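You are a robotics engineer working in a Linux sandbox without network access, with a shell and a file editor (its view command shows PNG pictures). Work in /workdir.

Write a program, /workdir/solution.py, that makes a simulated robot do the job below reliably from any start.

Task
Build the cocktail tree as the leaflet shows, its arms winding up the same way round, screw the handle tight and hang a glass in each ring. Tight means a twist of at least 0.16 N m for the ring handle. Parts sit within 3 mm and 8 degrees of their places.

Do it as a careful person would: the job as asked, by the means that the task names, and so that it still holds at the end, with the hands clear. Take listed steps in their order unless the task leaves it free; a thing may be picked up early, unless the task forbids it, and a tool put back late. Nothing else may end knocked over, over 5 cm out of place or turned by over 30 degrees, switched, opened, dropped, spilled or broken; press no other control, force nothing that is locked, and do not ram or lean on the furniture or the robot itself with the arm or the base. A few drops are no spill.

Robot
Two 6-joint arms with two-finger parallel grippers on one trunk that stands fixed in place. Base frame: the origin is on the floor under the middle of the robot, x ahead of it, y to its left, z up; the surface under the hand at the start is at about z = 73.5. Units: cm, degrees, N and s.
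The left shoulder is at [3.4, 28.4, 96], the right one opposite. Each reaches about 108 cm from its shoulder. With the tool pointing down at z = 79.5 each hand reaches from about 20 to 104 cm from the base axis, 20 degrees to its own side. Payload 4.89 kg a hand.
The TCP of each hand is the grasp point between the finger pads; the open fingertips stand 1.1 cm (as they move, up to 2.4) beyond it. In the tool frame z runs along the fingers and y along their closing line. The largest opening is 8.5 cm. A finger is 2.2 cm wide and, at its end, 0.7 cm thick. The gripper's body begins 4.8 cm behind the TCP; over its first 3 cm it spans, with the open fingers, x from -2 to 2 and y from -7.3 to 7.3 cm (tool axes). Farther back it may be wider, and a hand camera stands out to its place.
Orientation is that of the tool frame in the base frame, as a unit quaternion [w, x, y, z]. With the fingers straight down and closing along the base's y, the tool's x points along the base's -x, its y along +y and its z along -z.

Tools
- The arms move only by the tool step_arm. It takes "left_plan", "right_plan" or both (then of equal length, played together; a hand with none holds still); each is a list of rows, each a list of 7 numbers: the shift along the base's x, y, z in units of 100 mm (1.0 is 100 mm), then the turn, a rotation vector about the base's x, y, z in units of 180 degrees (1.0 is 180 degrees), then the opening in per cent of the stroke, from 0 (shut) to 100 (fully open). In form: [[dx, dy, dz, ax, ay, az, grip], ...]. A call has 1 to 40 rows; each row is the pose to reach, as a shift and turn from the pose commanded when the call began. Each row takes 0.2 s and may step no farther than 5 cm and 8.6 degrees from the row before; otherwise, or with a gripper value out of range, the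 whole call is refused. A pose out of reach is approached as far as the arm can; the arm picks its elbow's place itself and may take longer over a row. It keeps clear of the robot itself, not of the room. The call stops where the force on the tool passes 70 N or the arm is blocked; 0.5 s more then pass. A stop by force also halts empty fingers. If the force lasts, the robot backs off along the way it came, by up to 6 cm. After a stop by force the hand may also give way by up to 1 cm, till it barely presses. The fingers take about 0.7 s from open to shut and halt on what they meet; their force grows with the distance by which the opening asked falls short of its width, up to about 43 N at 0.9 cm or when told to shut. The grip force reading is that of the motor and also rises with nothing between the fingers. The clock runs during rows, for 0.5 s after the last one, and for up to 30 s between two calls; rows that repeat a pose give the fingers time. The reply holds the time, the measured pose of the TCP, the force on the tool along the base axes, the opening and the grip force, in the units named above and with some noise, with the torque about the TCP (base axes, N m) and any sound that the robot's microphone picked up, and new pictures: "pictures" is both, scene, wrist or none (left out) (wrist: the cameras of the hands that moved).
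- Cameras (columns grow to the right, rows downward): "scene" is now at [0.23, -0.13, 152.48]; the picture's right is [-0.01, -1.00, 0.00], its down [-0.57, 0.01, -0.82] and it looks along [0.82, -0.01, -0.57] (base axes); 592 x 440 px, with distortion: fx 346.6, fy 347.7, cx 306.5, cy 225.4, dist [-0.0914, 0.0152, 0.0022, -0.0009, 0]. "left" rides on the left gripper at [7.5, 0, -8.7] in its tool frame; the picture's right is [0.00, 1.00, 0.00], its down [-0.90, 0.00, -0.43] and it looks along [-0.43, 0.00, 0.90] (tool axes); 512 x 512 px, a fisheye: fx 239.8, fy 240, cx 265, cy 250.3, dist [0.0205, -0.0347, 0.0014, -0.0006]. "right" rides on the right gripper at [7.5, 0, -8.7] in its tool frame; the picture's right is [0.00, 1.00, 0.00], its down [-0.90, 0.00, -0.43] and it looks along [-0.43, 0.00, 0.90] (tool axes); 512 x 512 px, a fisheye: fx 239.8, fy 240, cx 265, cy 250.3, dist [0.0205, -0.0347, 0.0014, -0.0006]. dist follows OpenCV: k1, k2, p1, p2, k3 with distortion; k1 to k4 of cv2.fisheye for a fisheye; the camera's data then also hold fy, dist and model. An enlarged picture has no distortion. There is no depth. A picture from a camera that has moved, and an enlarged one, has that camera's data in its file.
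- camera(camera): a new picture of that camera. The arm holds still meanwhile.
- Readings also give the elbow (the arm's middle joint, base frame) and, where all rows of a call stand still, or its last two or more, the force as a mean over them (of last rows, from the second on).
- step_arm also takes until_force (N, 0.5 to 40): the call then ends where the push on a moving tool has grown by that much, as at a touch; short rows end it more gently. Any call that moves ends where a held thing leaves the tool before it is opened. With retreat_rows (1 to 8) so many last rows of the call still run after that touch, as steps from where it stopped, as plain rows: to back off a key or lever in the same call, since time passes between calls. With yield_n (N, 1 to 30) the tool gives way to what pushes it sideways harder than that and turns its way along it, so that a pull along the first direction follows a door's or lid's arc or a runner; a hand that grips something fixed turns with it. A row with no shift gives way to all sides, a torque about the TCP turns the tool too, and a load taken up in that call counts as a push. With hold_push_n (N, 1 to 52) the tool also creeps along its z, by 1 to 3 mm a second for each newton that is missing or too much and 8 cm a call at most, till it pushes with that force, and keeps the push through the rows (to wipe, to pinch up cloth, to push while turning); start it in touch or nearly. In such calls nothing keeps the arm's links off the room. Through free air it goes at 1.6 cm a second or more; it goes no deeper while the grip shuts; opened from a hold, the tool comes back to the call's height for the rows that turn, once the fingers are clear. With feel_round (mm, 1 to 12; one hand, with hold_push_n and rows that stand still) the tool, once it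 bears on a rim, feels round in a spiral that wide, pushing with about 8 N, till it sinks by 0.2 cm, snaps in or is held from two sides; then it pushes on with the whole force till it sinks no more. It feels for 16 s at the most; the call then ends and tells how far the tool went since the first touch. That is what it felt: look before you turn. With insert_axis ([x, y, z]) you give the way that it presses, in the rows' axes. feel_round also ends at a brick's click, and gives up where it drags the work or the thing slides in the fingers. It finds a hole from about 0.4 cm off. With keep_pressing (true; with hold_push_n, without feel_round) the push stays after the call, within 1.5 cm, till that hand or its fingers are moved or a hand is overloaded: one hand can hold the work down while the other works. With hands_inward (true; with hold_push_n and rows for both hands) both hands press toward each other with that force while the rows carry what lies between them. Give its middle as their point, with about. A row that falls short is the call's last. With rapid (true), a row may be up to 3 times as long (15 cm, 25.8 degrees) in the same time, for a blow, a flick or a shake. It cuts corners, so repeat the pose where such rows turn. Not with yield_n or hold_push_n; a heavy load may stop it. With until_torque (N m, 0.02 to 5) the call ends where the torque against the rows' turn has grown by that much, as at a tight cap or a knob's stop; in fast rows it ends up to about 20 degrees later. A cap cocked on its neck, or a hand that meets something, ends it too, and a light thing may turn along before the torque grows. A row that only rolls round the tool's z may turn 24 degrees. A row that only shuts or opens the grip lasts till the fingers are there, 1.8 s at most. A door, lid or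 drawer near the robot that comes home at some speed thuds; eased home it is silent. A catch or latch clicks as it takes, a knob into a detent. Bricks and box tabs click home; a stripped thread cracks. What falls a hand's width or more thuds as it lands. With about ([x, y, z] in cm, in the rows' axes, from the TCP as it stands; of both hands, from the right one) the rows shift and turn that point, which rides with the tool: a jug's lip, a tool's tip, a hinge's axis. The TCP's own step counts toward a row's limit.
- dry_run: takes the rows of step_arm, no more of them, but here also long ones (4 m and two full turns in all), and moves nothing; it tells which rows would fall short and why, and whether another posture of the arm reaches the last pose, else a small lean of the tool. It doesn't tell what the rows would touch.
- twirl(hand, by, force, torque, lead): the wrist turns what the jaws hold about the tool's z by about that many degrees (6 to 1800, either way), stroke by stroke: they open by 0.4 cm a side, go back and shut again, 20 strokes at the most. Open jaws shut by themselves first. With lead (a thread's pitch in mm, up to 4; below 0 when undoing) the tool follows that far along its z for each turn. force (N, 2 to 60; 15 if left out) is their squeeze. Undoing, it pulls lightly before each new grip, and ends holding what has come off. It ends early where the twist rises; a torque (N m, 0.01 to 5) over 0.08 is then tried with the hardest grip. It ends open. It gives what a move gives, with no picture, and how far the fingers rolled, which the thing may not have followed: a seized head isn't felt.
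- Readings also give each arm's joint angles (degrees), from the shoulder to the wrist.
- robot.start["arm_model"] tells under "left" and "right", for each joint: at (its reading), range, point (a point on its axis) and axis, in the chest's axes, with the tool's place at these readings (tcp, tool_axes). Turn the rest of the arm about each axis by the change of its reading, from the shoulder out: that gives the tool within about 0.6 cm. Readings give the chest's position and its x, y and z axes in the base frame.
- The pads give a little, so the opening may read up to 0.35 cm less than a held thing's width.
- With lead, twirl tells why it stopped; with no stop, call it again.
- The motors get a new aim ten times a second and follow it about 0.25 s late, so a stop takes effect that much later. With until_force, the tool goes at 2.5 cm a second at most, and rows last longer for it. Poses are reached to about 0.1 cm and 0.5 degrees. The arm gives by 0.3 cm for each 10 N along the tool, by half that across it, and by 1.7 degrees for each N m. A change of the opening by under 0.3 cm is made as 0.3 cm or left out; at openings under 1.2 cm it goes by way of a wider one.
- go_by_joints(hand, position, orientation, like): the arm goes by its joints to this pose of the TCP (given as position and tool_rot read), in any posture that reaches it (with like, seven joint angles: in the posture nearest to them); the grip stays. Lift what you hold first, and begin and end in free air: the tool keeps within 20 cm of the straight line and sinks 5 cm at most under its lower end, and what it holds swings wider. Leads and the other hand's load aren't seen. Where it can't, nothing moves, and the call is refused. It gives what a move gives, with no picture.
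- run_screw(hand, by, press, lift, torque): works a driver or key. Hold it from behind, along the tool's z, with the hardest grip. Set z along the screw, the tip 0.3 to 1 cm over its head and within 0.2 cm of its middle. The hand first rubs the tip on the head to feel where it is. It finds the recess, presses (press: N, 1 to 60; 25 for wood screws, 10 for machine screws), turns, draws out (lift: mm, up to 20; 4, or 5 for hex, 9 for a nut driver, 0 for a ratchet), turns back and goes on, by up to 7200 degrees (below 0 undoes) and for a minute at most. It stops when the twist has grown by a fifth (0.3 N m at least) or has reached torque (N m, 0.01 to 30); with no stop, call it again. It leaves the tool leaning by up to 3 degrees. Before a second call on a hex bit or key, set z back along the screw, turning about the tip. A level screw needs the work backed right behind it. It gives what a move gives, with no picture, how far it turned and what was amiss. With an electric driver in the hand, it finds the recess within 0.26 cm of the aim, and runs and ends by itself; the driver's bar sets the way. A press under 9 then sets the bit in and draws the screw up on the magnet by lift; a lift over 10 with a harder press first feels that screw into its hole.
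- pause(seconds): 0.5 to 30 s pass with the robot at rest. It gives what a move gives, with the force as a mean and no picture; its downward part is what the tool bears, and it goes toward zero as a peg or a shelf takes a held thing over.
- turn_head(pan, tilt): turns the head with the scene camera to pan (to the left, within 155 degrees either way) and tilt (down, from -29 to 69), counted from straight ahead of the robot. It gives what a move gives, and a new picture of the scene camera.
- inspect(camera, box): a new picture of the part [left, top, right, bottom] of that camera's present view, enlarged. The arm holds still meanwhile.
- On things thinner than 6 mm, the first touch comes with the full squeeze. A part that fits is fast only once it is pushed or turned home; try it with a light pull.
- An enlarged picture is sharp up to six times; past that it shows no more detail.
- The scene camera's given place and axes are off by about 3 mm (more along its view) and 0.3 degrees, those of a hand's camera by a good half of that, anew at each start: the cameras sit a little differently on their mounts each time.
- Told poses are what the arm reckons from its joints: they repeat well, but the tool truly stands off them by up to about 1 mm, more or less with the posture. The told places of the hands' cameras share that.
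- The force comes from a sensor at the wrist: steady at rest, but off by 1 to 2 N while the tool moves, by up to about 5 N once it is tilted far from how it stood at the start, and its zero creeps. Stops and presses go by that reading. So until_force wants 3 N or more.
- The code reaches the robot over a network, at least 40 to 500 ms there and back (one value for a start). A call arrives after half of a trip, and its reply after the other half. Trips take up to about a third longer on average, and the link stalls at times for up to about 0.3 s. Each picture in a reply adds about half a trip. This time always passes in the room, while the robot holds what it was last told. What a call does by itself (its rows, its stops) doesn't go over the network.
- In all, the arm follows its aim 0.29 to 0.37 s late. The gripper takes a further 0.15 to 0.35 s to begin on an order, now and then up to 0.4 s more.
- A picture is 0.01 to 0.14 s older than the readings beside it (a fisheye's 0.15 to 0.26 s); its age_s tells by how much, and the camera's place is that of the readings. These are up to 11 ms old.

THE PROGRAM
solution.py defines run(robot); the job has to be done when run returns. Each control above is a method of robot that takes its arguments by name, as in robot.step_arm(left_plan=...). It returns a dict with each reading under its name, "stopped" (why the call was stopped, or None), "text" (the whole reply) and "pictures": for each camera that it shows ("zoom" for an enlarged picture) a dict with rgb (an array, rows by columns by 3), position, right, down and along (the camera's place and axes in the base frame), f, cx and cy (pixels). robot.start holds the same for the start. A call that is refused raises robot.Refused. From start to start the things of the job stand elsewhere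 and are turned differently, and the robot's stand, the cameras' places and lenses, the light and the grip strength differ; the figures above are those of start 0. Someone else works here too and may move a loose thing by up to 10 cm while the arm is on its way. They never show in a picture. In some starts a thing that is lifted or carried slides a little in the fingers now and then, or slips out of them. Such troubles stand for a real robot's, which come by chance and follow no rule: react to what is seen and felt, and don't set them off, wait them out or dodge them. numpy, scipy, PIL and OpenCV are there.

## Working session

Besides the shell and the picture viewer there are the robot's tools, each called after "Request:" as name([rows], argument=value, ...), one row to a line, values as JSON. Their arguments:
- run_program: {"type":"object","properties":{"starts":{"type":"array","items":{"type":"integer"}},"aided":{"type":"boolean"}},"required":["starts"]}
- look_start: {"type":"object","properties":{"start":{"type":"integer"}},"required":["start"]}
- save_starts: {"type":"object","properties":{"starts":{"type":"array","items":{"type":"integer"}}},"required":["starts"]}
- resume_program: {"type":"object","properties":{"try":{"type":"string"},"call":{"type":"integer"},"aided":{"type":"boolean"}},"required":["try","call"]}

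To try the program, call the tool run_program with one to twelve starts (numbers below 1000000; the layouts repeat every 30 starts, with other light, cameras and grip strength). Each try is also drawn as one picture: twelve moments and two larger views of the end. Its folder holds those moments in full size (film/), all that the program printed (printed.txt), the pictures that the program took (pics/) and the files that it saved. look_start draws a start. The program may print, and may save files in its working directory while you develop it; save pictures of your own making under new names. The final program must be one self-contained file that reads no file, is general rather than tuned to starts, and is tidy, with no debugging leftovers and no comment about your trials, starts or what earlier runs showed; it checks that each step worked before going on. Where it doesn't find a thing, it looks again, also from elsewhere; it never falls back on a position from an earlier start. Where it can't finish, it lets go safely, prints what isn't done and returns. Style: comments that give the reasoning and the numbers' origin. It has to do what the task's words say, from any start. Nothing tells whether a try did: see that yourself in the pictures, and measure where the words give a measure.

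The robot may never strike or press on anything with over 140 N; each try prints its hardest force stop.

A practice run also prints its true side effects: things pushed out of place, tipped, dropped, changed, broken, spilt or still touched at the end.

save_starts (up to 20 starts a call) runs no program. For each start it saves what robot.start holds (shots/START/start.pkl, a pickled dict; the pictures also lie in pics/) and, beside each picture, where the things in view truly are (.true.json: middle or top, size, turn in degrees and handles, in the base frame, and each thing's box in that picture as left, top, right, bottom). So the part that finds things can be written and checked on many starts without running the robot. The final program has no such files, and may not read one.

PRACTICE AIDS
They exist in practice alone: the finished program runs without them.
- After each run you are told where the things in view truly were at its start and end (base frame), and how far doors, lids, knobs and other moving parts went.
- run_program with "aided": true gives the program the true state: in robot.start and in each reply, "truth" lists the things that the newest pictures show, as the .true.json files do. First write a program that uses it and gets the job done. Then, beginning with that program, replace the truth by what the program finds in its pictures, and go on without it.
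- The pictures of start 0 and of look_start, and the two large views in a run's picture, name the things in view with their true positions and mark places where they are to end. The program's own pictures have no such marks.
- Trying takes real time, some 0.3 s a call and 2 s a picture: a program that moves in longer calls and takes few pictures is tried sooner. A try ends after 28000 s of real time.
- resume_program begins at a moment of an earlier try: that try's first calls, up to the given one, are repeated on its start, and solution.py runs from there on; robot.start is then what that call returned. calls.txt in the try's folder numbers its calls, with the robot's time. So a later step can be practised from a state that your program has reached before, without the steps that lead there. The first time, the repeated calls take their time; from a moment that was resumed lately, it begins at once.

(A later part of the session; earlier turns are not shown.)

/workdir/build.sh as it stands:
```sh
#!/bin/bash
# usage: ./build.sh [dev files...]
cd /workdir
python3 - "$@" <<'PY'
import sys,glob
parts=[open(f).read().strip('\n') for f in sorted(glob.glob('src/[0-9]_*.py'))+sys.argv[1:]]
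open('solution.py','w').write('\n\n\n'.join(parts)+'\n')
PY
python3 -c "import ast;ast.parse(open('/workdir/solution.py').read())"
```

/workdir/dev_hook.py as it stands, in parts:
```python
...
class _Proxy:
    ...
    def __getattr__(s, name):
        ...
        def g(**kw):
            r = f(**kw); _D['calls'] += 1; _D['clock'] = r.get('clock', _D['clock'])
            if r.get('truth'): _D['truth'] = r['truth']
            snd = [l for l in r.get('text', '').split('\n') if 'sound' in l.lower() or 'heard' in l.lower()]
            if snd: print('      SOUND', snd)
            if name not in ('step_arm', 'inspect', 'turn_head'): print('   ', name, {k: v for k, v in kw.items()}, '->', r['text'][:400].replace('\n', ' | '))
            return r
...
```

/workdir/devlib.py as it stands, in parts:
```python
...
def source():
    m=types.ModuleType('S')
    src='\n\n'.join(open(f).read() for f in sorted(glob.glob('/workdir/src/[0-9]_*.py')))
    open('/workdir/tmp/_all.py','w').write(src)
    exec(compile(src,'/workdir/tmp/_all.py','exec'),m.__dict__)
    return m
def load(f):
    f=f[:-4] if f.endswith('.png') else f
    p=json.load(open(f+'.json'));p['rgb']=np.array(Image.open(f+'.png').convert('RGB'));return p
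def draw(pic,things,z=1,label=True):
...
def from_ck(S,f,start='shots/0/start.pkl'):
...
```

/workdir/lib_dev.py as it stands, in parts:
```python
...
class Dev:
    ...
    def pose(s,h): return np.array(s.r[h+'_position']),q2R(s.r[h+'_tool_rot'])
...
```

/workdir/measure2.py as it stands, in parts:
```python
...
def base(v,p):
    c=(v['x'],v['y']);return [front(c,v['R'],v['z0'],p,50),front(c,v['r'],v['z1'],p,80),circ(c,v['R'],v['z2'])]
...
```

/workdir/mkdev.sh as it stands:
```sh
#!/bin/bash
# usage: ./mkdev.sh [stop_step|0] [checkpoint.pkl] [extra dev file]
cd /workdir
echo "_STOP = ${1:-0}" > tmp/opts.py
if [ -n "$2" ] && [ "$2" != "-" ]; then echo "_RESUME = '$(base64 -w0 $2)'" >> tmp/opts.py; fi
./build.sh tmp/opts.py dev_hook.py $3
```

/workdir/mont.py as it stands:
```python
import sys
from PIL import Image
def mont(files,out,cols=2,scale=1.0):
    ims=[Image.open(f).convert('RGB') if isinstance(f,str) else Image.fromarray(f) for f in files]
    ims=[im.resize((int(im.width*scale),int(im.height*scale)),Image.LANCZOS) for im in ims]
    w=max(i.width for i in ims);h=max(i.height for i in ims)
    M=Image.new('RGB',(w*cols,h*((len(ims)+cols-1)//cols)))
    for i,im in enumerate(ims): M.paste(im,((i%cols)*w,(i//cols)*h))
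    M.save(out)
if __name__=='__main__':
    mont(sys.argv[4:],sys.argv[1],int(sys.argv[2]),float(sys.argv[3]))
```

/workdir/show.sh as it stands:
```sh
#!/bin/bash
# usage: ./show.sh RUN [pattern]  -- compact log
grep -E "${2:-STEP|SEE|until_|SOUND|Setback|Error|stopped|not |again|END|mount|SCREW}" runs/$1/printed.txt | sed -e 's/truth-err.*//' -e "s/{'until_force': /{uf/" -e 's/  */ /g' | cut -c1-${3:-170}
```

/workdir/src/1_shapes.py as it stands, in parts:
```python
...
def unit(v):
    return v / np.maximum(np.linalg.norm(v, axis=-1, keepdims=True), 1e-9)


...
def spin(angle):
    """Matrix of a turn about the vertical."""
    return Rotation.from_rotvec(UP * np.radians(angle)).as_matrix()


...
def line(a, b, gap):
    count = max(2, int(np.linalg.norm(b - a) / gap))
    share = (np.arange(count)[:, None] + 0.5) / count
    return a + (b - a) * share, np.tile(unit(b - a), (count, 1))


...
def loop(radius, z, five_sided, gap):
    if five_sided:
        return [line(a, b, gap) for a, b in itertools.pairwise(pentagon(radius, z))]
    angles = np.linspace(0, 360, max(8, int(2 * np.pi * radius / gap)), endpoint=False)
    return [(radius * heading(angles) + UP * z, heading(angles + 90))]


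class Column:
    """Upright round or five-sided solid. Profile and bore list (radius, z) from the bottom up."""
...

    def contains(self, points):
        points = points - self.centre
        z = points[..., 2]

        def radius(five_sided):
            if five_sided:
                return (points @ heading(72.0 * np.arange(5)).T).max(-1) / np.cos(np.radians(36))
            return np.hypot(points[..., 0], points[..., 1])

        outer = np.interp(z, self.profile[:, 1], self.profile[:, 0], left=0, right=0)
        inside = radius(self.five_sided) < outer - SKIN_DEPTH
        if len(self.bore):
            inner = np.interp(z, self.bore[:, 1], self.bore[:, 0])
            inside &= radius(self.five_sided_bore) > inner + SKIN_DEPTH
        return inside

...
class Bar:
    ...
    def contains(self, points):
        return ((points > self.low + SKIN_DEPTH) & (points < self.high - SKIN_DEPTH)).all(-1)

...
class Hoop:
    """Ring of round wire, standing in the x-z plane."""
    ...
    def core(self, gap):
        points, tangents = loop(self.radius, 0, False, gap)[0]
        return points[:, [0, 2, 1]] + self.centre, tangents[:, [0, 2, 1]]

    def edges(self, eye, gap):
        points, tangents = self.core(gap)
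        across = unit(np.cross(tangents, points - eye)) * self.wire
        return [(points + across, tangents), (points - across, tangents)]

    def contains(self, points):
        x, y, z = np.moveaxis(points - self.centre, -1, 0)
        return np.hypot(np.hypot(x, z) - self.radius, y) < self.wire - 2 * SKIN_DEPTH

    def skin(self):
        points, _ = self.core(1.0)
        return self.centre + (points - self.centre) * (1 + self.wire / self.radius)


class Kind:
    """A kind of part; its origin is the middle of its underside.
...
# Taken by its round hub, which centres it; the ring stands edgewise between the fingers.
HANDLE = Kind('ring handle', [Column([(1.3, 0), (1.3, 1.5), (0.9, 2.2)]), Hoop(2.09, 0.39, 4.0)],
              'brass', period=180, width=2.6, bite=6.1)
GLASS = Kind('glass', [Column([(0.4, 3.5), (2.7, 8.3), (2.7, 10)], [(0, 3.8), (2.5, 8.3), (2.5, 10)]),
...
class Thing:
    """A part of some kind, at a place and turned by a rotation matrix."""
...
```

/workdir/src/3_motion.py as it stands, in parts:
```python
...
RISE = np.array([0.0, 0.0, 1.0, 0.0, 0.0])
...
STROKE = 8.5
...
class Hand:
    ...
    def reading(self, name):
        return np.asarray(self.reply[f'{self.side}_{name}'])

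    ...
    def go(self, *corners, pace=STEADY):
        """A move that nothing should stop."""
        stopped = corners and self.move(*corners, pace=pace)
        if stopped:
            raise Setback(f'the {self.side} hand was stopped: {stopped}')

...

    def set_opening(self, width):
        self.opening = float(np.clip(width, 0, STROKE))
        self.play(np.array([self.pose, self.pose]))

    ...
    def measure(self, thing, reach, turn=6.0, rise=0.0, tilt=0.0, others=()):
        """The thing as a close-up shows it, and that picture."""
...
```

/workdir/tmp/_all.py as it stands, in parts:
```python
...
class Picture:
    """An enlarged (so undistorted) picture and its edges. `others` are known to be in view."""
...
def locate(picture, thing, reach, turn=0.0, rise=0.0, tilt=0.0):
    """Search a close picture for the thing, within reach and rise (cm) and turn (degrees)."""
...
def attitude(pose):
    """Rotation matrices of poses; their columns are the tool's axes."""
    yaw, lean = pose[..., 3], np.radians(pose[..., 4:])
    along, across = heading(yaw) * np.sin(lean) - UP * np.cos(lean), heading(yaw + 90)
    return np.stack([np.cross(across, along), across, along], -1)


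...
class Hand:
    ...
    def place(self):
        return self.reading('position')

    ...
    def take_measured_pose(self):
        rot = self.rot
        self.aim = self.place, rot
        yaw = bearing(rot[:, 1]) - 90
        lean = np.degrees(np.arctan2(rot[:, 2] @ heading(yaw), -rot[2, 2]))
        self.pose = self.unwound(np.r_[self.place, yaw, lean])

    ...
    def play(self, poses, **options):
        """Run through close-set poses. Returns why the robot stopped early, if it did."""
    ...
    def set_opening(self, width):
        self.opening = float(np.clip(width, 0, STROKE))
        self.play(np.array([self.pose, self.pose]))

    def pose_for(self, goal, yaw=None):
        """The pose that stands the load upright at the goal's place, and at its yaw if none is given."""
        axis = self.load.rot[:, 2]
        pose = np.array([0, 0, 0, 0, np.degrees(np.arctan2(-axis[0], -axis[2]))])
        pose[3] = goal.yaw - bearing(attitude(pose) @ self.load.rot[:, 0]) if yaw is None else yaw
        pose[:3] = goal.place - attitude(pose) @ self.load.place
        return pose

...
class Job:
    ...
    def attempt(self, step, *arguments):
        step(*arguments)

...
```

```bash
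cd /workdir && ./show.sh 014_start0 "" 170; ls runs/014_start0 | tr '\n' ' '; python3 mont.py tmp/m.png 4 0.6 $(ls runs/014_start0/ov_*.jpg | tail -8)
```

```text
STEP 14 thread ring arm [call 210, clock 0, real 360]
 c216 SEE hub [90.88 22.53 74.49] yaw 90.7 tilt 0.0 score 0.95 moved [ 0.03 -0.25 -0. ] 0.9 
 c218 l [ 90.5 22.7 77.74 156.66 -34. ] n3 {uf4.0} e[-0. -0. -0.02] F[ 0.9 -1.3 0.9] T[0.19 0.16 0.14] w5.45 
 c224 SEE hub [ 80.77 10.08 100.97] yaw 126.3 tilt 0.2 score 0.89 moved [ 0.03 0.04 -0.06] 0.1 
 c225 SEE post [83.69 10.52 74.49] yaw -161.4 tilt 0.0 score 0.49 moved [ 0.12 -0.06 0. ] 0.6 
 c227 l [ 83.25 10.39 99.45 -167.89 -33.93] n7 {uf7} e[0. 0. 0.45] F[ 1.6 -1.3 1.5] T[0.14 0.18 0.19] w3.17 stopped in row 7 (left hand): FORCE; on the row's line, as far
STEP 15 thread top collar [call 231, clock 530, real 447]
 c236 SEE top collar [ 90.34 -10.96 74.49] yaw -0.0 tilt 0.0 score 0.86 moved [-0.21 0.03 -0. ] -0.0 
 c238 r [ 90.24 -10.79 77.16 120. -20. ] n2 {uf4.0} e[ 0.01 -0. -0.02] F[0.3 0.3 0.9] T[0.01 0.08 0.01] w5.83 
 c243 SEE top collar [ 81.81 8.47 101.08] yaw 108.5 tilt 0.3 score 0.78 moved [0.03 0.11 0. ] -0.0 
 c244 SEE post [83.58 10.52 74.49] yaw -162.3 tilt 0.0 score 0.72 moved [-0.11 0. 0. ] -0.9 
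 c246 r [ 83.41 10.26 100.79 -131.42 -20.13] n4 {uf7} e[-0.06 -0.04 0.48] F[ 0.7 -0.5 -0.2] T[0.08 0.07 0.04] w3.60 stopped in row 4 (right hand): FORCE; on the row's lin
STEP 16 screw_handle [call 249, clock 566, real 499]
 c254 SEE ring handle [69.95 43.5 74.49] yaw 90.6 tilt 0.0 score 0.72 moved [ 0.37 -0.29 -0. ] 0.8 
 c256 l [69.95 43.5 77.23 90.56 0. ] n9 {uf4.0} e[ 0.03 -0.01 0.01] F[0.4 0.1 0.4] T[-0.02 0.04 0.01] w4.85 
 c260 SEE ring handle [ 84.38 13.48 100.82] yaw 77.5 tilt 1.3 score 0.85 moved [ 0.08 0.15 -0.33] 0.5 
 c261 SEE post [83.6 10.52 74.49] yaw -162.3 tilt 0.0 score 0.63 moved [ 0.03 0. -0. ] -0.0 
 c263 l [ 83.53 10.38 101.99 77.12 -0.08] n3 {uf5} e[0.07 0.04 0.77] F[ 0.5 -1.1 1.4] T[ 0.07 -0.04 0.02] w2.59 stopped in row 3 (left hand): FORCE; on the row's line, as
END calls 263 clock 589 real 534
calls.txt ck_231.pkl ck_249.pkl ck_263.pkl film film.png ov_216.jpg ov_224.jpg ov_225.jpg ov_236.jpg ov_243.jpg ov_244.jpg ov_254.jpg ov_260.jpg ov_261.jpg pics printed.txt solution.py 
```

View /workdir/tmp/m.png

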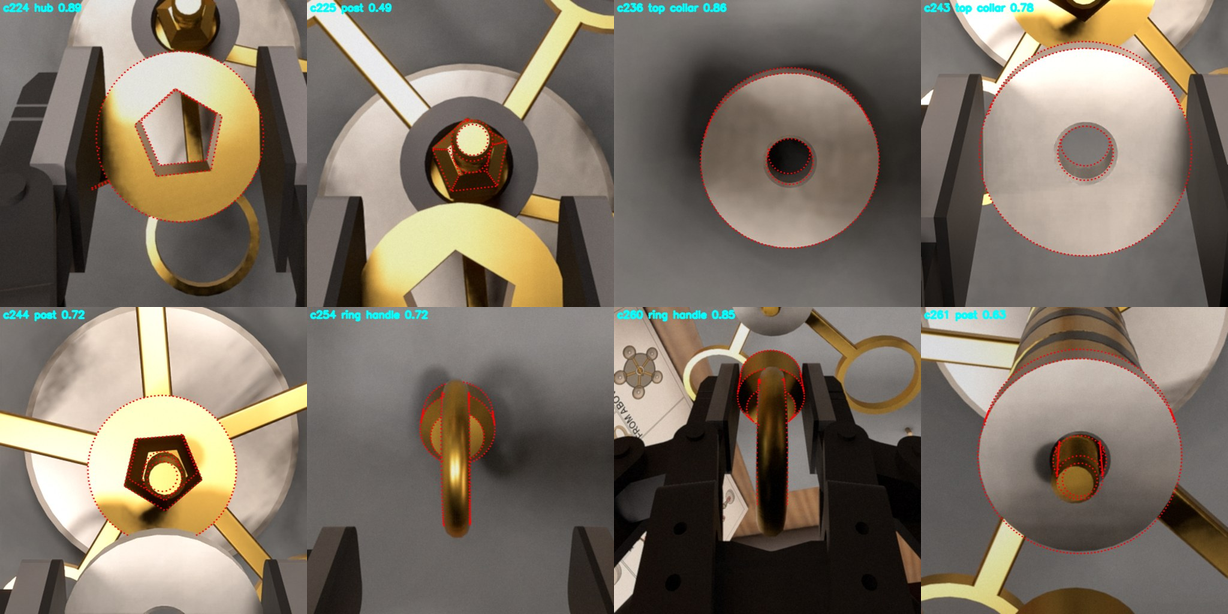

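```bash
cd /workdir && python3 - <<'EOF'
import cv2,numpy as np
a=cv2.imread('runs/014_start0/ov_254.jpg')[100:400,130:380];b=cv2.imread('runs/014_start0/ov_260.jpg')[40:400,130:380]
a=cv2.resize(a,None,fx=2.4,fy=2.4,interpolation=cv2.INTER_CUBIC);b=cv2.resize(b,None,fx=2,fy=2,interpolation=cv2.INTER_CUBIC)
cv2.imwrite('tmp/m.png',np.hstack([a,b]))
EOF
ls runs/014_start0/pics | tail -12; grep -n "handle" runs/014_start0/printed.txt | cut -c1-200; cat runs/014_start0/pics/$(ls runs/014_start0/pics | grep true | tail -1) | head -c 600
```

```text
293_zoom.json
293_zoom.png
294_zoom.json
294_zoom.png
295_zoom.json
295_zoom.png
298_zoom.json
298_zoom.png
304_zoom.json
304_zoom.png
305_zoom.json
305_zoom.png
33:STEP 16 screw_handle   [call 249, clock 566, real 499]
37:  c254 SEE ring handle [69.95 43.5  74.49] yaw 90.6 tilt 0.0 score 0.72 moved [ 0.37 -0.29 -0.  ] 0.8 truth-err 
43:  c260 SEE ring handle [ 84.38  13.48 100.82] yaw 77.5 tilt 1.3 score 0.85 moved [ 0.08  0.15 -0.33] 0.5 truth-err cat: runs/014_start0/pics/: Is a directory
```

View /workdir/tmp/m.png

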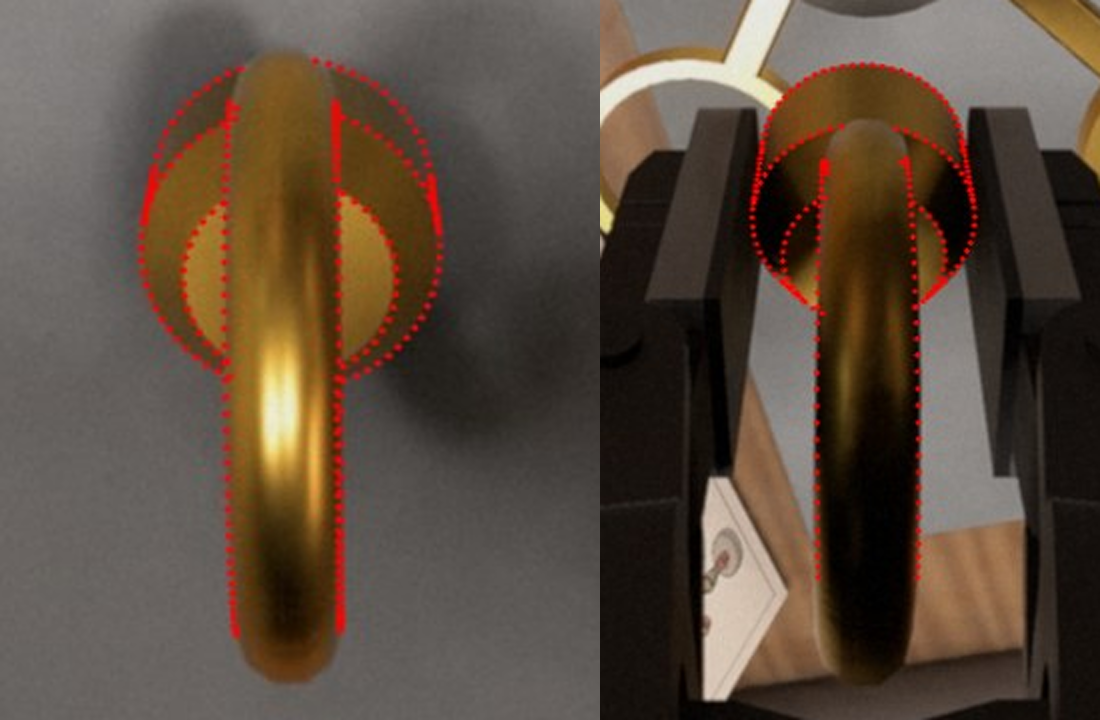

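```bash
cd /workdir && python3 - <<'EOF'
p='src/1_shapes.py';s=open(p).read()
old=s[s.index("        points, tangents = self.core(gap)\n        across"):s.index("    def contains(self, points):\n        x, y, z = np.moveaxis(points - self.centre")]
new='''        points, tangents = self.core(gap)
        sights = unit(points - eye)
        across = unit(np.cross(tangents, sights)) * self.wire
        found = [(points + across, tangents), (points - across, tangents)]
        # Seen edgewise, the ring ends in two round caps, where the wire runs along the sight line.
        along = (tangents * sights).sum(1)
        for end in (along.argmin(), along.argmax()):
            plane = np.array([unit(across[end]), np.cross(sights[end], unit(across[end]))])
            rim, rim_tangents = loop(self.wire, 0, False, gap)[0]
            found.append((points[end] + rim[:, :2] @ plane, rim_tangents[:, :2] @ plane))
        return found

'''
s=s.replace(old,new);open(p,'w').write(s)
EOF
cat > tmp/t3.py <<'EOF'
import sys;sys.path.insert(0,'.')
from devlib import *
np.set_printoptions(precision=3,suppress=True,linewidth=170)
S=source();J=from_ck(S,'runs/014_start0/ck_263.pkl');h=J.hands[0]
ims=[]
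for R,w,zc in ((2.09,.39,4.0),(2.1,.4,4.0),(2.1,.4,4.1),(2.1,.4,3.9)):
  K=S.Kind('h',[S.Column([(1.3, 0), (1.3, 1.5), (0.9, 2.2)]), S.Hoop(R,w,zc)],period=180)
  for f,t,yaw in (('298',[69.95,43.5,74.49],89.72),('304',[84.3,13.33,101.15],77.12)):
    rot=S.attitude(np.array([0,0,0,yaw,0.]))
    pic=S.Picture(load('runs/014_start0/pics/%s_zoom'%f),rot@h.mount_error)
    th=S.Thing(K,t,S.spin(yaw))
    for rise,tilt in ((0,0),(0.3,0),(0.3,3)):
        r=S.locate(pic,th,0.7,6,rise,tilt);print(R,w,zc,f,rise,tilt,r.place-th.place,'%.1f %.1f %.2f'%(r.yaw,r.tilt,r.score))
        if rise==0 and zc==4.0 and R==2.1: ims.append(draw(pic,[r],2,False)[100:850,250:750])
Image.fromarray(np.hstack(ims)).save('tmp/m.png')
EOF
python3 tmp/t3.py
```

```text
2.09 0.39 4.0 298 0 0 [ 0.004  0.004 -0.   ] 90.5 0.0 0.67
2.09 0.39 4.0 298 0.3 0 [ 0.014  0.118 -0.308] 90.4 0.0 0.77
2.09 0.39 4.0 298 0.3 3 [ 0.03   0.118 -0.286] 90.4 0.5 0.76
2.09 0.39 4.0 304 0 0 [ 0.007 -0.05  -0.   ] 76.6 0.0 0.59
2.09 0.39 4.0 304 0.3 0 [ 0.033  0.106 -0.292] 76.5 0.0 0.68
2.09 0.39 4.0 304 0.3 3 [ 0.077  0.158 -0.343] 76.9 1.0 0.85
2.1 0.4 4.0 298 0 0 [ 0.009  0.008 -0.   ] 90.3 0.0 0.66
2.1 0.4 4.0 298 0.3 0 [ 0.019  0.125 -0.341] 90.3 0.0 0.76
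2.1 0.4 4.0 298 0.3 3 [ 0.027  0.128 -0.309] 90.5 0.6 0.80
2.1 0.4 4.0 304 0 0 [ 0.026 -0.042 -0.   ] 76.2 0.0 0.55
2.1 0.4 4.0 304 0.3 0 [ 0.048  0.111 -0.277] 76.2 0.0 0.74
2.1 0.4 4.0 304 0.3 3 [ 0.072  0.148 -0.335] 76.8 0.4 0.76
2.1 0.4 4.1 298 0 0 [ 0.009  0.012 -0.   ] 90.3 0.0 0.68
2.1 0.4 4.1 298 0.3 0 [ 0.018  0.12  -0.309] 90.3 0.0 0.74
2.1 0.4 4.1 298 0.3 3 [ 0.029  0.14  -0.336] 90.7 0.9 0.81
2.1 0.4 4.1 304 0 0 [ 0.009 -0.102 -0.   ] 76.4 0.0 0.51
2.1 0.4 4.1 304 0.3 0 [ 0.056  0.151 -0.371] 76.2 0.0 0.74
2.1 0.4 4.1 304 0.3 3 [ 0.072  0.17  -0.358] 76.4 1.0 0.85
2.1 0.4 3.9 298 0 0 [ 0.007 -0.001 -0.   ] 90.3 0.0 0.65
2.1 0.4 3.9 298 0.3 0 [ 0.017  0.107 -0.269] 90.3 0.0 0.79
2.1 0.4 3.9 298 0.3 3 [ 0.026  0.114 -0.283] 90.5 0.2 0.81
2.1 0.4 3.9 304 0 0 [ 0.022 -0.022 -0.   ] 76.4 0.0 0.57
2.1 0.4 3.9 304 0.3 0 [ 0.036  0.126 -0.311] 76.7 0.0 0.72
2.1 0.4 3.9 304 0.3 3 [ 0.077  0.158 -0.341] 76.8 1.0 0.82
```

View /workdir/tmp/m.png

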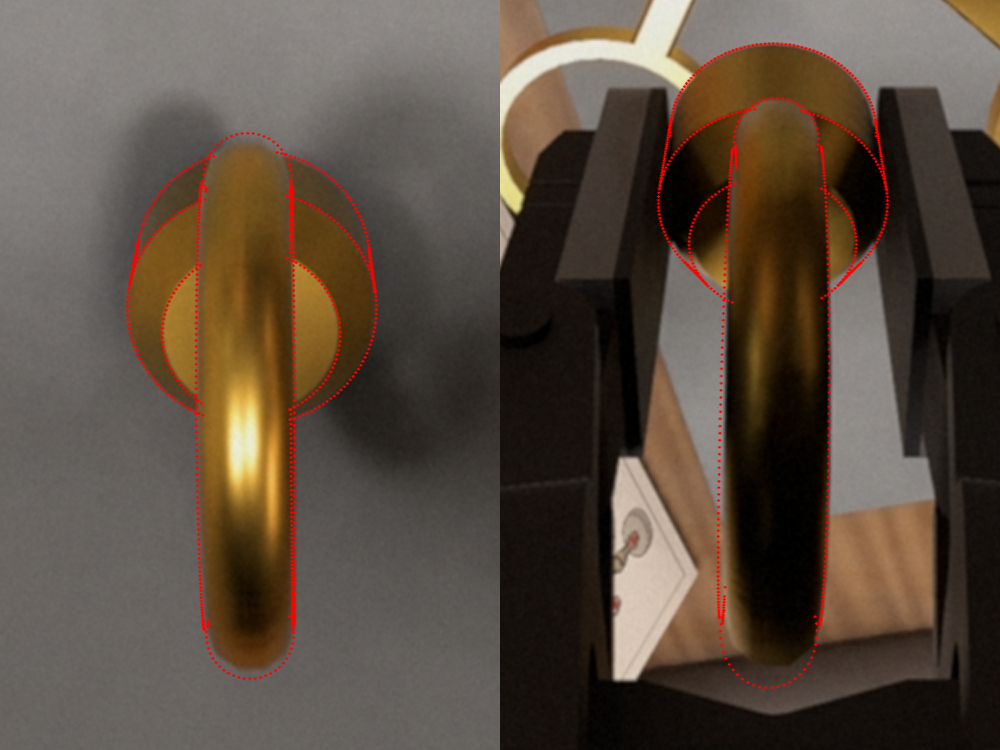

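```bash
cd /workdir && sed -i 's/Column(\[(1.3, 0), (1.3, 1.5), (0.9, 2.2)\]), Hoop(2.09, 0.39, 4.0)/Column([(1.28, 0), (1.28, 1.48), (0.88, 2.17)]), Hoop(2.07, 0.39, 3.95)/; s/period=180, width=2.6, bite=6.1/period=180, width=2.6, bite=6.05/' src/1_shapes.py && cat > tmp/exp.py <<'EOF'
def screw_handle(self): pass
def strokes(self):
    hand = self.screwing_hand
    yaw = hand.pose[3]
    axis = self.base.place.copy()
    for k in range(12):
        p = hand.pose.copy()
        if k == 0:
            poses = []
            for y in np.linspace(yaw, yaw - 180, 27)[1:]:
                q = hand.pose_for(Thing(HANDLE, axis), y); q[2] = p[2]; poses.append(q)
            poses = np.array(poses)
        else:
            poses = p + np.linspace(0, -180, 37)[1:, None] * [0, 0, 0, 1, 0]
        r = hand.play(poses, hold_push_n=4, until_torque=0.2)
        print('   z %.3f' % hand.place[2], hand.reply['text'][:300].replace('\n', ' | ') if k < 2 or r else '')
        if r: break
        hand.reply = self.robot.pause(seconds=0.5) if k < 1 else hand.reply
        hand.take_measured_pose()
        hand.set_opening(6.6)
        a = np.r_[axis[:2], hand.pose[2], hand.pose[3], 0]
        hand.play(np.array([a]))
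        hand.play(a + np.linspace(0, 180, 9)[1:, None] * [0, 0, 0, 1, 0])
        hand.set_opening(0)
Job.screw_handle = screw_handle; Job.strokes = strokes
_b = Job.build
def build(self):
    _b(self)
    self.attempt(self.screw_handle)
    self.attempt(self.strokes)
Job.build = build
EOF
./mkdev.sh 0 runs/014_start0/ck_263.pkl tmp/exp.py
```

```text
(no output)
```

Request:
resume_program(try="014_start0", call=263)

```text
start 0: the program ran to its end; ended at 619 s after 13 calls; force stops 0; side effects: none; picture: runs/015_start0/film.png
truly, at the start (base frame, cm): long sleeve middle [90.3, -4.5, 78.1], turned -90.0 degrees; ring arm middle [90.8, 27.2, 75.4], turned 90.0 degrees; cordial glass middle [90.8, -18.0, 79.4], turned -90.0 degrees; short spacer middle [82.8, -4.0, 74.9], turned -90.0 degrees; ring arm middle [81.8, 27.2, 75.4], turned 90.0 degrees; cordial glass middle [90.8, -28.0, 79.4], turned -90.0 degrees; short spacer middle [75.8, -4.0, 74.9], turned -90.0 degrees; ring arm middle [72.8, 27.2, 75.4], turned 90.0 degrees; cordial glass middle [81.3, -18.5, 79.4], turned -90.0 degrees; short spacer middle [75.8, -10.5, 74.9], turned -90.0 degrees; ring arm middle [87.8, 42.2, 75.4], turned 90.0 degrees; cordial glass middle [81.3, -28.5, 79.4], turned -90.0 degrees; short spacer middle [82.8, -10.5, 74.9], turned -90.0 degrees; ring arm middle [78.8, 42.2, 75.4], turned 90.0 degrees; cordial glass middle [72.3, -23.0, 79.4], turned -90.0 degrees; top collar middle [90.3, -11.0, 74.8], turned -90.0 degrees
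truly, at the end (base frame, cm): long sleeve middle [83.6, 10.5, 80.8], turned -80.0 degrees; ring arm middle [80.8, 14.3, 97.4], turned 126.0 degrees; cordial glass middle [90.8, -18.0, 79.4], turned -90.0 degrees; short spacer middle [83.6, 10.4, 93.0], turned -79.0 degrees; ring arm middle [86.4, 14.3, 94.5], turned 54.0 degrees; cordial glass middle [90.8, -28.0, 79.4], turned -90.0 degrees; short spacer middle [83.6, 10.5, 87.0], turned -81.0 degrees; ring arm middle [79.1, 9.1, 85.5], turned -162.0 degrees; cordial glass middle [81.3, -18.5, 79.4], turned -90.0 degrees; short spacer middle [83.6, 10.4, 90.0], turned -76.0 degrees; ring arm middle [88.0, 8.9, 91.5], turned -19.0 degrees; cordial glass middle [81.3, -28.5, 79.4], turned -90.0 degrees; short spacer middle [83.5, 10.5, 96.1], turned -80.0 degrees; ring arm middle [83.6, 5.8, 88.5], turned -90.0 degrees; cordial glass middle [72.3, -23.0, 79.4], turned -90.0 degrees; top collar middle [83.5, 10.5, 99.0], turned 17.0 degrees
0.2  -0.24] F[0.4 0.  0.4] T[ 0.    0.03 -0.02] w6.65 
  c268 l [  83.6    10.52  102.73 -103.65    0.  ] n1  e[-0.04 -0.04  0.  ] F[0.6 0.2 0.3] T[-0.05  0.07  0.  ] w6.65 
  c270 l [ 83.6   10.52 102.73  76.35   0.  ] n8  e[-0.03  0.07  0.07] F[ 0.2  0.  -0.3] T[-0.04 -0.02 -0.01] w6.65 
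  c271 l [ 83.6   10.52 102.73  76.35   0.  ] n2  e[-0.   -0.05 -0.07] F[-0.9  0.4 -2. ] T[-0.01  0.    0.02] w2.59 
  c273 l [  83.6    10.52  102.73 -103.65    0.  ] n36 {'hold_push_n': 4, 'until_torque': 0.2} e[-0.02 -0.09 -0.13] F[ 0.9 -4.1  4. ] T[0.09 0.07 0.05] w2.59 
   z 102.600 clock: 615.0 | left_position: [83.58, 10.43, 102.6] | left_tool_rot: [0.0, 0.786, 0.618, 0.0] | left_wrist_force: [0.9, -4.1, 4.0] | left_wrist_torque: [0.09, 0.07, 0.05] | left_width: 2.59 | left_grasp_force: 42.9 | left_joint angles: [12.9, 52.7, 0.0, 29.9, 82.6, 90.0, -90.8] | left_elbow: [38.81, 33.81, 121.8] | r
  c274 l [  83.58   10.43  102.6  -103.65    0.  ] n2  e[ 0.    0.01 -0.12] F[ 0.2 -1.   0.4] T[0.1  0.   0.02] w6.65 
  c275 l [  83.6    10.52  102.6  -103.65    0.  ] n1  e[-0.02  0.11 -0.19] F[ 0.6 -0.4  0.1] T[0.03 0.06 0.04] w6.65 
Traceback (most recent call last):
  File "solution.py", line 1246, in run
    try: _run(_Proxy(robot))
         ~~~~^^^^^^^^^^^^^^^
  File "solution.py", line 1149, in run
    Job(robot).build()
    ~~~~~~~~~~~~~~~~^^
  File "solution.py", line 1281, in build
    self.attempt(self.strokes)
    ~~~~~~~~~~~~^^^^^^^^^^^^^^
  File "solution.py", line 1226, in _attempt2
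    r = _attempt(self, step, *a)
  File "solution.py", line 1137, in attempt
    step(*arguments)
    ~~~~^^^^^^^^^^^^
  File "solution.py", line 1274, in strokes
    hand.play(a + np.linspace(0, 180, 9)[1:, None] * [0, 0, 0, 1, 0])
    ~~~~~~~~~^^^^^^^^^^^^^^^^^^^^^^^^^^^^^^^^^^^^^^^^^^^^^^^^^^^^^^^^
  File "solution.py", line 1175, in _play2
    r = _play(self, poses, **o)
  File "solution.py", line 773, in play
    self.reply = self.robot.step_arm(**{f'{self.side}_plan': rows.tolist()}, **options)
                 ~~~~~~~~~~~~~~~~~~~^^^^^^^^^^^^^^^^^^^^^^^^^^^^^^^^^^^^^^^^^^^^^^^^^^^
  File "solution.py", line 1166, in g
    r = f(**kw); _D['calls'] += 1; _D['clock'] = r.get('clock', _D['clock'])
Refused: row 1 steps farther than a row can; nothing moved
END calls 275 clock 619 real 248
```

```bash
cd /workdir && head -14 runs/015_start0/printed.txt | cut -c1-330
```

```text
STEP 17 strokes   [call 263, clock 0, real 149]
  c265 l [  83.67   10.66  102.76 -103.07   -0.08] n26 {'hold_push_n': 4, 'until_torque': 0.2} e[-0.05 -0.05 -0.04] F[-1.2 -4.9  4.1] T[-0.17  0.03  0.02] w2.59 
   z 102.720 clock: 596.0 | left_position: [83.62, 10.61, 102.72] | left_tool_rot: [0.002, 0.785, 0.619, -0.001] | left_wrist_force: [-1.2, -4.9, 4.1] | left_wrist_torque: [-0.17, 0.03, 0.02] | left_width: 2.59 | left_grasp_force: 42.8 | left_joint angles: [12.7, 52.5, 0.0, 30.2, 82.8, 89.8, -90.8] | left_elbow: [38.69, 33.91, 
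    pause {'seconds': 0.5} -> clock: 597.1 | left_position: [83.62, 10.62, 102.73] | left_tool_rot: [0.002, 0.786, 0.618, -0.001] | left_wrist_force: [-1.1, -4.7, 3.8] | left_mean force: [-1.11, -4.76, 4.02] | left_wrist_torque: [-0.18, 0.04, 0.02] | left_width: 2.59 | left_grasp_force: 42.7 | left_joint angles: [12.7, 52.5, 0.0
  c267 l [  83.62   10.62  102.73 -103.65    0.23] n2  e[ 0.07  0.2  -0.24] F[0.4 0.  0.4] T[ 0.    0.03 -0.02] w6.65 
  c268 l [  83.6    10.52  102.73 -103.65    0.  ] n1  e[-0.04 -0.04  0.  ] F[0.6 0.2 0.3] T[-0.05  0.07  0.  ] w6.65 
  c270 l [ 83.6   10.52 102.73  76.35   0.  ] n8  e[-0.03  0.07  0.07] F[ 0.2  0.  -0.3] T[-0.04 -0.02 -0.01] w6.65 
  c271 l [ 83.6   10.52 102.73  76.35   0.  ] n2  e[-0.   -0.05 -0.07] F[-0.9  0.4 -2. ] T[-0.01  0.    0.02] w2.59 
  c273 l [  83.6    10.52  102.73 -103.65    0.  ] n36 {'hold_push_n': 4, 'until_torque': 0.2} e[-0.02 -0.09 -0.13] F[ 0.9 -4.1  4. ] T[0.09 0.07 0.05] w2.59 
   z 102.600 clock: 615.0 | left_position: [83.58, 10.43, 102.6] | left_tool_rot: [0.0, 0.786, 0.618, 0.0] | left_wrist_force: [0.9, -4.1, 4.0] | left_wrist_torque: [0.09, 0.07, 0.05] | left_width: 2.59 | left_grasp_force: 42.9 | left_joint angles: [12.9, 52.7, 0.0, 29.9, 82.6, 90.0, -90.8] | left_elbow: [38.81, 33.81, 121.8] | 
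  c274 l [  83.58   10.43  102.6  -103.65    0.  ] n2  e[ 0.    0.01 -0.12] F[ 0.2 -1.   0.4] T[0.1  0.   0.02] w6.65 
  c275 l [  83.6    10.52  102.6  -103.65    0.  ] n1  e[-0.02  0.11 -0.19] F[ 0.6 -0.4  0.1] T[0.03 0.06 0.04] w6.65 
Traceback (most recent call last):
  File "solution.py", line 1246, in run
```

```bash
cd /workdir && python3 - <<'EOF'
p='src/3_motion.py';s=open(p).read()
s=s.replace('''    def set_opening(self, width):
''','''    def roll(self, angle, step, **options):
        """Turn the upright tool on the spot, by at most 40 rows of `step` degrees."""
        rows = np.zeros((int(np.ceil(abs(angle) / step)), 7))
        rows[:, 5], rows[:, 6] = np.linspace(0, angle / 180, len(rows) + 1)[1:], 100 * self.opening / STROKE
        self.reply = self.robot.step_arm(**{f'{self.side}_plan': rows.tolist()}, **options)
        self.take_measured_pose()
        return self.reply['stopped']

    def set_opening(self, width):
''')
open(p,'w').write(s)
EOF
cat > tmp/exp.py <<'EOF'
def screw_handle(self): pass
def strokes(self):
    hand = self.screwing_hand
    axis = self.base.place.copy()
    for k in range(16):
        r = hand.roll(-180, 5, hold_push_n=5, until_torque=0.2)
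        print('   stroke', k, hand.place, 'yaw %.1f' % hand.pose[3], hand.reading('wrist_force'), hand.reading('wrist_torque'), r)
        if r:
            print(hand.reply['text'][-300:])
            for i in range(4):
                hand.reply = self.robot.pause(seconds=0.5)
                print('    rest', hand.reading('wrist_force'), hand.reading('wrist_torque'))
                r = hand.roll(-1, 1); print('    +1', 'yaw %.1f' % hand.pose[3], hand.reading('wrist_force'), hand.reading('wrist_torque'), r)
                if abs(hand.reading('wrist_torque')[2]) > 0.33: break
            break
        z, yaw = hand.pose[2:4]
        hand.set_opening(6.6)
        hand.take_measured_pose()
        hand.go(np.r_[axis[:2], z, yaw, 0])
        if k < 2: hand.load = None; hand.measure(Thing(HANDLE, [*axis[:2], z - 3.15], spin(yaw)), 0.5, rise=0.3)
        hand.roll(180, 23)
        if k < 2: hand.measure(Thing(HANDLE, [*axis[:2], z - 3.15], spin(yaw)), 0.5, rise=0.3)
        hand.set_opening(0)
    hand.set_opening(6.6); hand.take_measured_pose()
    hand.measure(Thing(HANDLE, [*axis[:2], hand.pose[2] - 3.15], spin(hand.pose[3])), 0.5, rise=0.3)
    hand.load = None
    self.built.append(self.part); self.loose = [t for t in self.loose if t.kind is not HANDLE]
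    hand.go(hand.pose + 7.5 * RISE - np.r_[5, -2, 0, 0, 0] * 0.0) if 0 else None
    print(self.robot.dry_run(left_plan=[[0, 0, z / 10, 0, 0, 0, 80] for z in range(1, 10)])['text'])
Job.screw_handle = screw_handle; Job.strokes = strokes
_b = Job.build
def build(self):
    _b(self)
    self.attempt(self.screw_handle)
    self.attempt(self.strokes)
Job.build = build
EOF
./mkdev.sh 0 runs/014_start0/ck_263.pkl tmp/exp.py
```

```text
(no output)
```

Request:
resume_program(try="014_start0", call=263)

```text
start 0: the program ran to its end; ended at 761 s after 66 calls; force stops 0; side effects: none; picture: runs/016_start0/film.png
truly, at the start (base frame, cm): long sleeve middle [90.3, -4.5, 78.1], turned -90.0 degrees; ring arm middle [90.8, 27.2, 75.4], turned 90.0 degrees; cordial glass middle [90.8, -18.0, 79.4], turned -90.0 degrees; short spacer middle [82.8, -4.0, 74.9], turned -90.0 degrees; ring arm middle [81.8, 27.2, 75.4], turned 90.0 degrees; cordial glass middle [90.8, -28.0, 79.4], turned -90.0 degrees; short spacer middle [75.8, -4.0, 74.9], turned -90.0 degrees; ring arm middle [72.8, 27.2, 75.4], turned 90.0 degrees; cordial glass middle [81.3, -18.5, 79.4], turned -90.0 degrees; short spacer middle [75.8, -10.5, 74.9], turned -90.0 degrees; ring arm middle [87.8, 42.2, 75.4], turned 90.0 degrees; cordial glass middle [81.3, -28.5, 79.4], turned -90.0 degrees; short spacer middle [82.8, -10.5, 74.9], turned -90.0 degrees; ring arm middle [78.8, 42.2, 75.4], turned 90.0 degrees; cordial glass middle [72.3, -23.0, 79.4], turned -90.0 degrees; top collar middle [90.3, -11.0, 74.8], turned -90.0 degrees
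truly, at the end (base frame, cm): long sleeve middle [83.6, 10.5, 80.8], turned -81.0 degrees; ring arm middle [81.0, 14.5, 97.5], turned 122.0 degrees; cordial glass middle [90.8, -18.0, 79.4], turned -90.0 degrees; short spacer middle [83.5, 10.5, 93.0], turned -81.0 degrees; ring arm middle [86.5, 14.2, 94.5], turned 51.0 degrees; cordial glass middle [90.8, -28.0, 79.4], turned -90.0 degrees; short spacer middle [83.5, 10.5, 87.0], turned -83.0 degrees; ring arm middle [79.0, 9.2, 85.5], turned -164.0 degrees; cordial glass middle [81.3, -18.5, 79.4], turned -90.0 degrees; short spacer middle [83.5, 10.5, 90.0], turned -77.0 degrees; ring arm middle [88.0, 8.8, 91.5], turned -21.0 degrees; cordial glass middle [81.3, -28.5, 79.4], turned -90.0 degrees; short spacer middle [83.5, 10.5, 96.0], turned -83.0 degrees; ring arm middle [83.4, 5.8, 88.5], turned -92.0 degrees; cordial glass middle [72.3, -23.0, 79.4], turned -90.0 degrees; top collar middle [83.5, 10.4, 98.9], turned 14.0 degrees
[1.11, -0.25, 0.25] | left_wrist_torque: [0.3, -0.02, 0.06] | left_width: 2.59 | left_grasp_force: 43.2 | left_joint angles: [12.9, 52.1, 0.0, 32.1, 84.5, 90.1, -21.3] | left_elbow: [38.49, 33.8, 122.11] | right_position: [48.01, -55.95, 103.99] | right_tool_rot: [0.
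    rest [ 1.  -0.2  0.1] [ 0.3  -0.02  0.06]
    +1 yaw -35.0 [1.8 0.6 0.2] [-0.17  0.18  0.2 ] None
    pause {'seconds': 0.5} -> clock: 755.4 | left_position: [83.56, 10.51, 101.88] | left_tool_rot: [0.002, 0.302, 0.953, 0.001] | left_wrist_force: [0.7, -0.4, 0.0] | left_mean force: [1.18, 0.03, 0.28] | left_wrist_torque: [0.22, -0.03, 0.04] | left_width: 2.59 | left_grasp_force: 42.6 | left_joint angles: [12.9, 52.1, 0.0, 32.1, 84.5, 90.1, -22.2] | left_elbow: [38.49, 33.8, 122.11] | right_position: [48.01, -55.95, 103.99] | right_tool_rot: [0.
    rest [ 0.7 -0.4  0. ] [ 0.22 -0.03  0.04]
    +1 yaw -36.0 [ 0.8 -0.5  0.7] [-0.17  0.22  0.16] None
    pause {'seconds': 0.5} -> clock: 757.5 | left_position: [83.56, 10.51, 101.88] | left_tool_rot: [0.002, 0.311, 0.951, 0.001] | left_wrist_force: [1.6, 0.3, 0.2] | left_mean force: [1.1, -0.06, 0.26] | left_wrist_torque: [0.15, 0.01, 0.13] | left_width: 2.59 | left_grasp_force: 42.3 | left_joint angles: [12.9, 52.1, 0.0, 32.1, 84.4, 90.1, -23.2] | left_elbow: [38.49, 33.8, 122.11] | right_position: [48.01, -55.95, 103.99] | right_tool_rot: [0.00
    rest [1.6 0.3 0.2] [0.15 0.01 0.13]
    +1 yaw -37.1 [ 0.6 -0.5  0.7] [0.08 0.12 0.2 ] None
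  c327 l [ 83.56  10.51 101.88 -37.09   0.18] n2  e[ 0.    0.   -0.01] F[ 1.2 -0.4  0. ] T[0.05 0.14 0.01] w6.67 
  c328 SEE ring handle [83.66 10.48 99.14] yaw -39.9 tilt 0.0 score 0.68 moved [ 0.06 -0.04  0.42] -2.4 truth-err 
    dry_run {'left_plan': [[0, 0, 0.1, 0, 0, 0, 80], [0, 0, 0.2, 0, 0, 0, 80], [0, 0, 0.3, 0, 0, 0, 80], [0, 0, 0.4, 0, 0, 0, 80], [0, 0, 0.5, 0, 0, 0, 80], [0, 0, 0.6, 0, 0, 0, 80], [0, 0, 0.7, 0, 0, 0, 80], [0, 0, 0.8, 0, 0, 0, 80], [0, 0, 0.9, 0, 0, 0, 80]]} -> left hand would fall short: row 9 (row 9: joint 3 at its end (1 is at the shoulder); short by 1.1 cm and 0.0 degrees; no clear posture reaches the last pose from here; it does with the tool turned by [-9.0, -12.0, 0.0] degrees about the base axes)
left hand would fall short: row 9 (row 9: joint 3 at its end (1 is at the shoulder); short by 1.1 cm and 0.0 degrees; no clear posture reaches the last pose from here; it does with the tool turned by [-9.0, -12.0, 0.0] degrees about the base axes)
END calls 329 clock 760 real 616
```

```bash
cd /workdir && grep -E "stroke|SEE|\+1|rest |SOUND" runs/016_start0/printed.txt | cut -c1-230; python3 mont.py tmp/m.png 5 0.5 runs/016_start0/ov_*.jpg
```

```text
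STEP 17 strokes   [call 263, clock 0, real 4]
   stroke 0 [ 83.6   10.48 102.7 ] yaw -103.2 [3.7 1.7 4.5] [-0.03  0.08  0.04] None
  c267 SEE ring handle [83.66 10.58 99.95] yaw -104.7 tilt 0.0 score 0.81 moved [0.06 0.06 0.4 ] -1.4 truth-err 
  c269 SEE ring handle [83.65 10.43 99.95] yaw -104.3 tilt 0.0 score 0.80 moved [ 0.05 -0.09  0.4 ] -1.0 truth-err 
   stroke 1 [ 83.57  10.42 102.63] yaw -103.5 [ 1.4 -3.3  4.3] [0.09 0.05 0.01] None
  c274 SEE ring handle [83.67 10.56 99.87] yaw -104.7 tilt 0.0 score 0.81 moved [0.06 0.04 0.39] -1.3 truth-err 
  c276 SEE ring handle [83.63 10.43 99.87] yaw -104.1 tilt 0.0 score 0.78 moved [ 0.03 -0.09  0.39] -0.6 truth-err 
   stroke 2 [ 83.57  10.39 102.56] yaw -103.4 [-1.8 -2.5  6. ] [0.08 0.07 0.05] None
   stroke 3 [ 83.53  10.37 102.28] yaw -103.4 [-2.5 -4.7  4.7] [-0.16  0.11  0.03] None
   stroke 4 [ 83.51  10.44 102.23] yaw -103.2 [-1.9 -2.2  5.6] [0.08 0.18 0.04] None
   stroke 5 [ 83.52  10.45 102.21] yaw -103.1 [-2.8 -2.1  5.3] [0.07 0.14 0.06] None
   stroke 6 [ 83.5   10.45 102.12] yaw -103.4 [-2.6 -1.7  6. ] [0.05 0.17 0.03] None
   stroke 7 [ 83.54  10.53 102.06] yaw -103.1 [-3.7  0.1  3.4] [0.1  0.1  0.04] None
   stroke 8 [ 83.55  10.53 101.99] yaw -103.0 [-0.1 -0.6  3.4] [0.16 0.27 0.05] None
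   stroke 9 [ 83.55  10.54 101.89] yaw -103.1 [0.4 2.  4.7] [0.04 0.09 0.03] None
   stroke 10 [ 83.56  10.51 101.88] yaw -33.6 [ 2.  -0.2  0.2] [ 0.18  0.09 -0.16] stopped in row 23 (left hand): the torque grew by the amount asked; the commanded pose is now the measured one
    rest [ 0.8 -0.9  0.2] [ 0.2   0.02 -0.12]
    +1 yaw -34.1 [1.7 0.1 0. ] [-0.05  0.16  0.2 ] None
    rest [ 1.  -0.2  0.1] [ 0.3  -0.02  0.06]
    +1 yaw -35.0 [1.8 0.6 0.2] [-0.17  0.18  0.2 ] None
    rest [ 0.7 -0.4  0. ] [ 0.22 -0.03  0.04]
    +1 yaw -36.0 [ 0.8 -0.5  0.7] [-0.17  0.22  0.16] None
    rest [1.6 0.3 0.2] [0.15 0.01 0.13]
    +1 yaw -37.1 [ 0.6 -0.5  0.7] [0.08 0.12 0.2 ] None
  c328 SEE ring handle [83.66 10.48 99.14] yaw -39.9 tilt 0.0 score 0.68 moved [ 0.06 -0.04  0.42] -2.4 truth-err 
```

View /workdir/tmp/m.png

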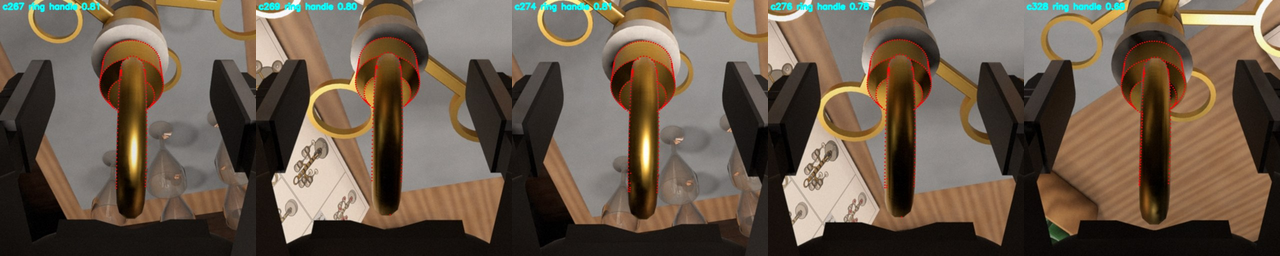

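```bash
cd /workdir && sed -n '310,322p' runs/016_start0/calls.txt; grep -B4 "stroke 10" runs/016_start0/printed.txt | cut -c1-150; cat > tmp/exp.py <<'EOF'
def screw_handle(self): pass
def strokes(self):
    hand = self.screwing_hand
    hand.take_measured_pose(); hand.opening = 0
    def show(tag): print(tag, 'z %.2f yaw %.1f' % tuple(hand.pose[2:4]), hand.reading('wrist_force'), hand.reading('wrist_torque')[2])
    show('start')
    hand.roll(-85, 5, hold_push_n=15); show('pre')
    for i in range(30):
        hand.roll(-2, 1); show('+2')
        if hand.reading('wrist_torque')[2] > 0.6: break
    hand.reply = self.robot.pause(seconds=1); show('rest')
    hand.set_opening(6.6); show('open')
Job.screw_handle = screw_handle; Job.strokes = strokes
_b = Job.build
def build(self):
    _b(self)
    self.attempt(self.screw_handle)
    self.attempt(self.strokes)
Job.build = build
EOF
sed -i "s/if name not in ('step_arm', 'inspect', 'turn_head')/if name not in ('step_arm', 'inspect', 'turn_head', 'pause')/" dev_hook.py
./mkdev.sh 0 runs/014_start0/ck_263.pkl tmp/exp.py
```

```text
310 723.8 s step_arm
311 726.1 s step_arm
312 728.0 s step_arm
313 735.9 s step_arm
314 738.1 s step_arm
315 739.0 s step_arm
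316 741.3 s step_arm
317 743.0 s step_arm
318 750.1 s step_arm
319 751.2 s pause
320 752.1 s step_arm
321 753.2 s pause
322 754.3 s step_arm
   stroke 9 [ 83.55  10.54 101.89] yaw -103.1 [0.4 2.  4.7] [0.04 0.09 0.03] None
  c314 l [  83.55   10.54  101.89 -103.07    0.07] n2  e[ 0.01 -0.09 -0.26] F[ 0.8 -0.3  0.6] T[ 0.04  0.08 -0.02] w6.65 
  c315 l [  83.6    10.52  101.89 -103.07    0.  ] n1  e[-0.02  0.03  0.07] F[ 1.  -0.5  0.1] T[ 0.06  0.12 -0.01] w6.65 
  c317 l [ 83.56  10.52 101.94  77.09   0.02] n2  e[ 0.01 -0.02 -0.03] F[ 0.7 -0.4  0.4] T[ 0.05  0.05 -0.01] w2.59 
   stroke 10 [ 83.56  10.51 101.88] yaw -33.6 [ 2.  -0.2  0.2] [ 0.18  0.09 -0.16] stopped in row 23 (left hand): the torque grew by the amount asked;
```

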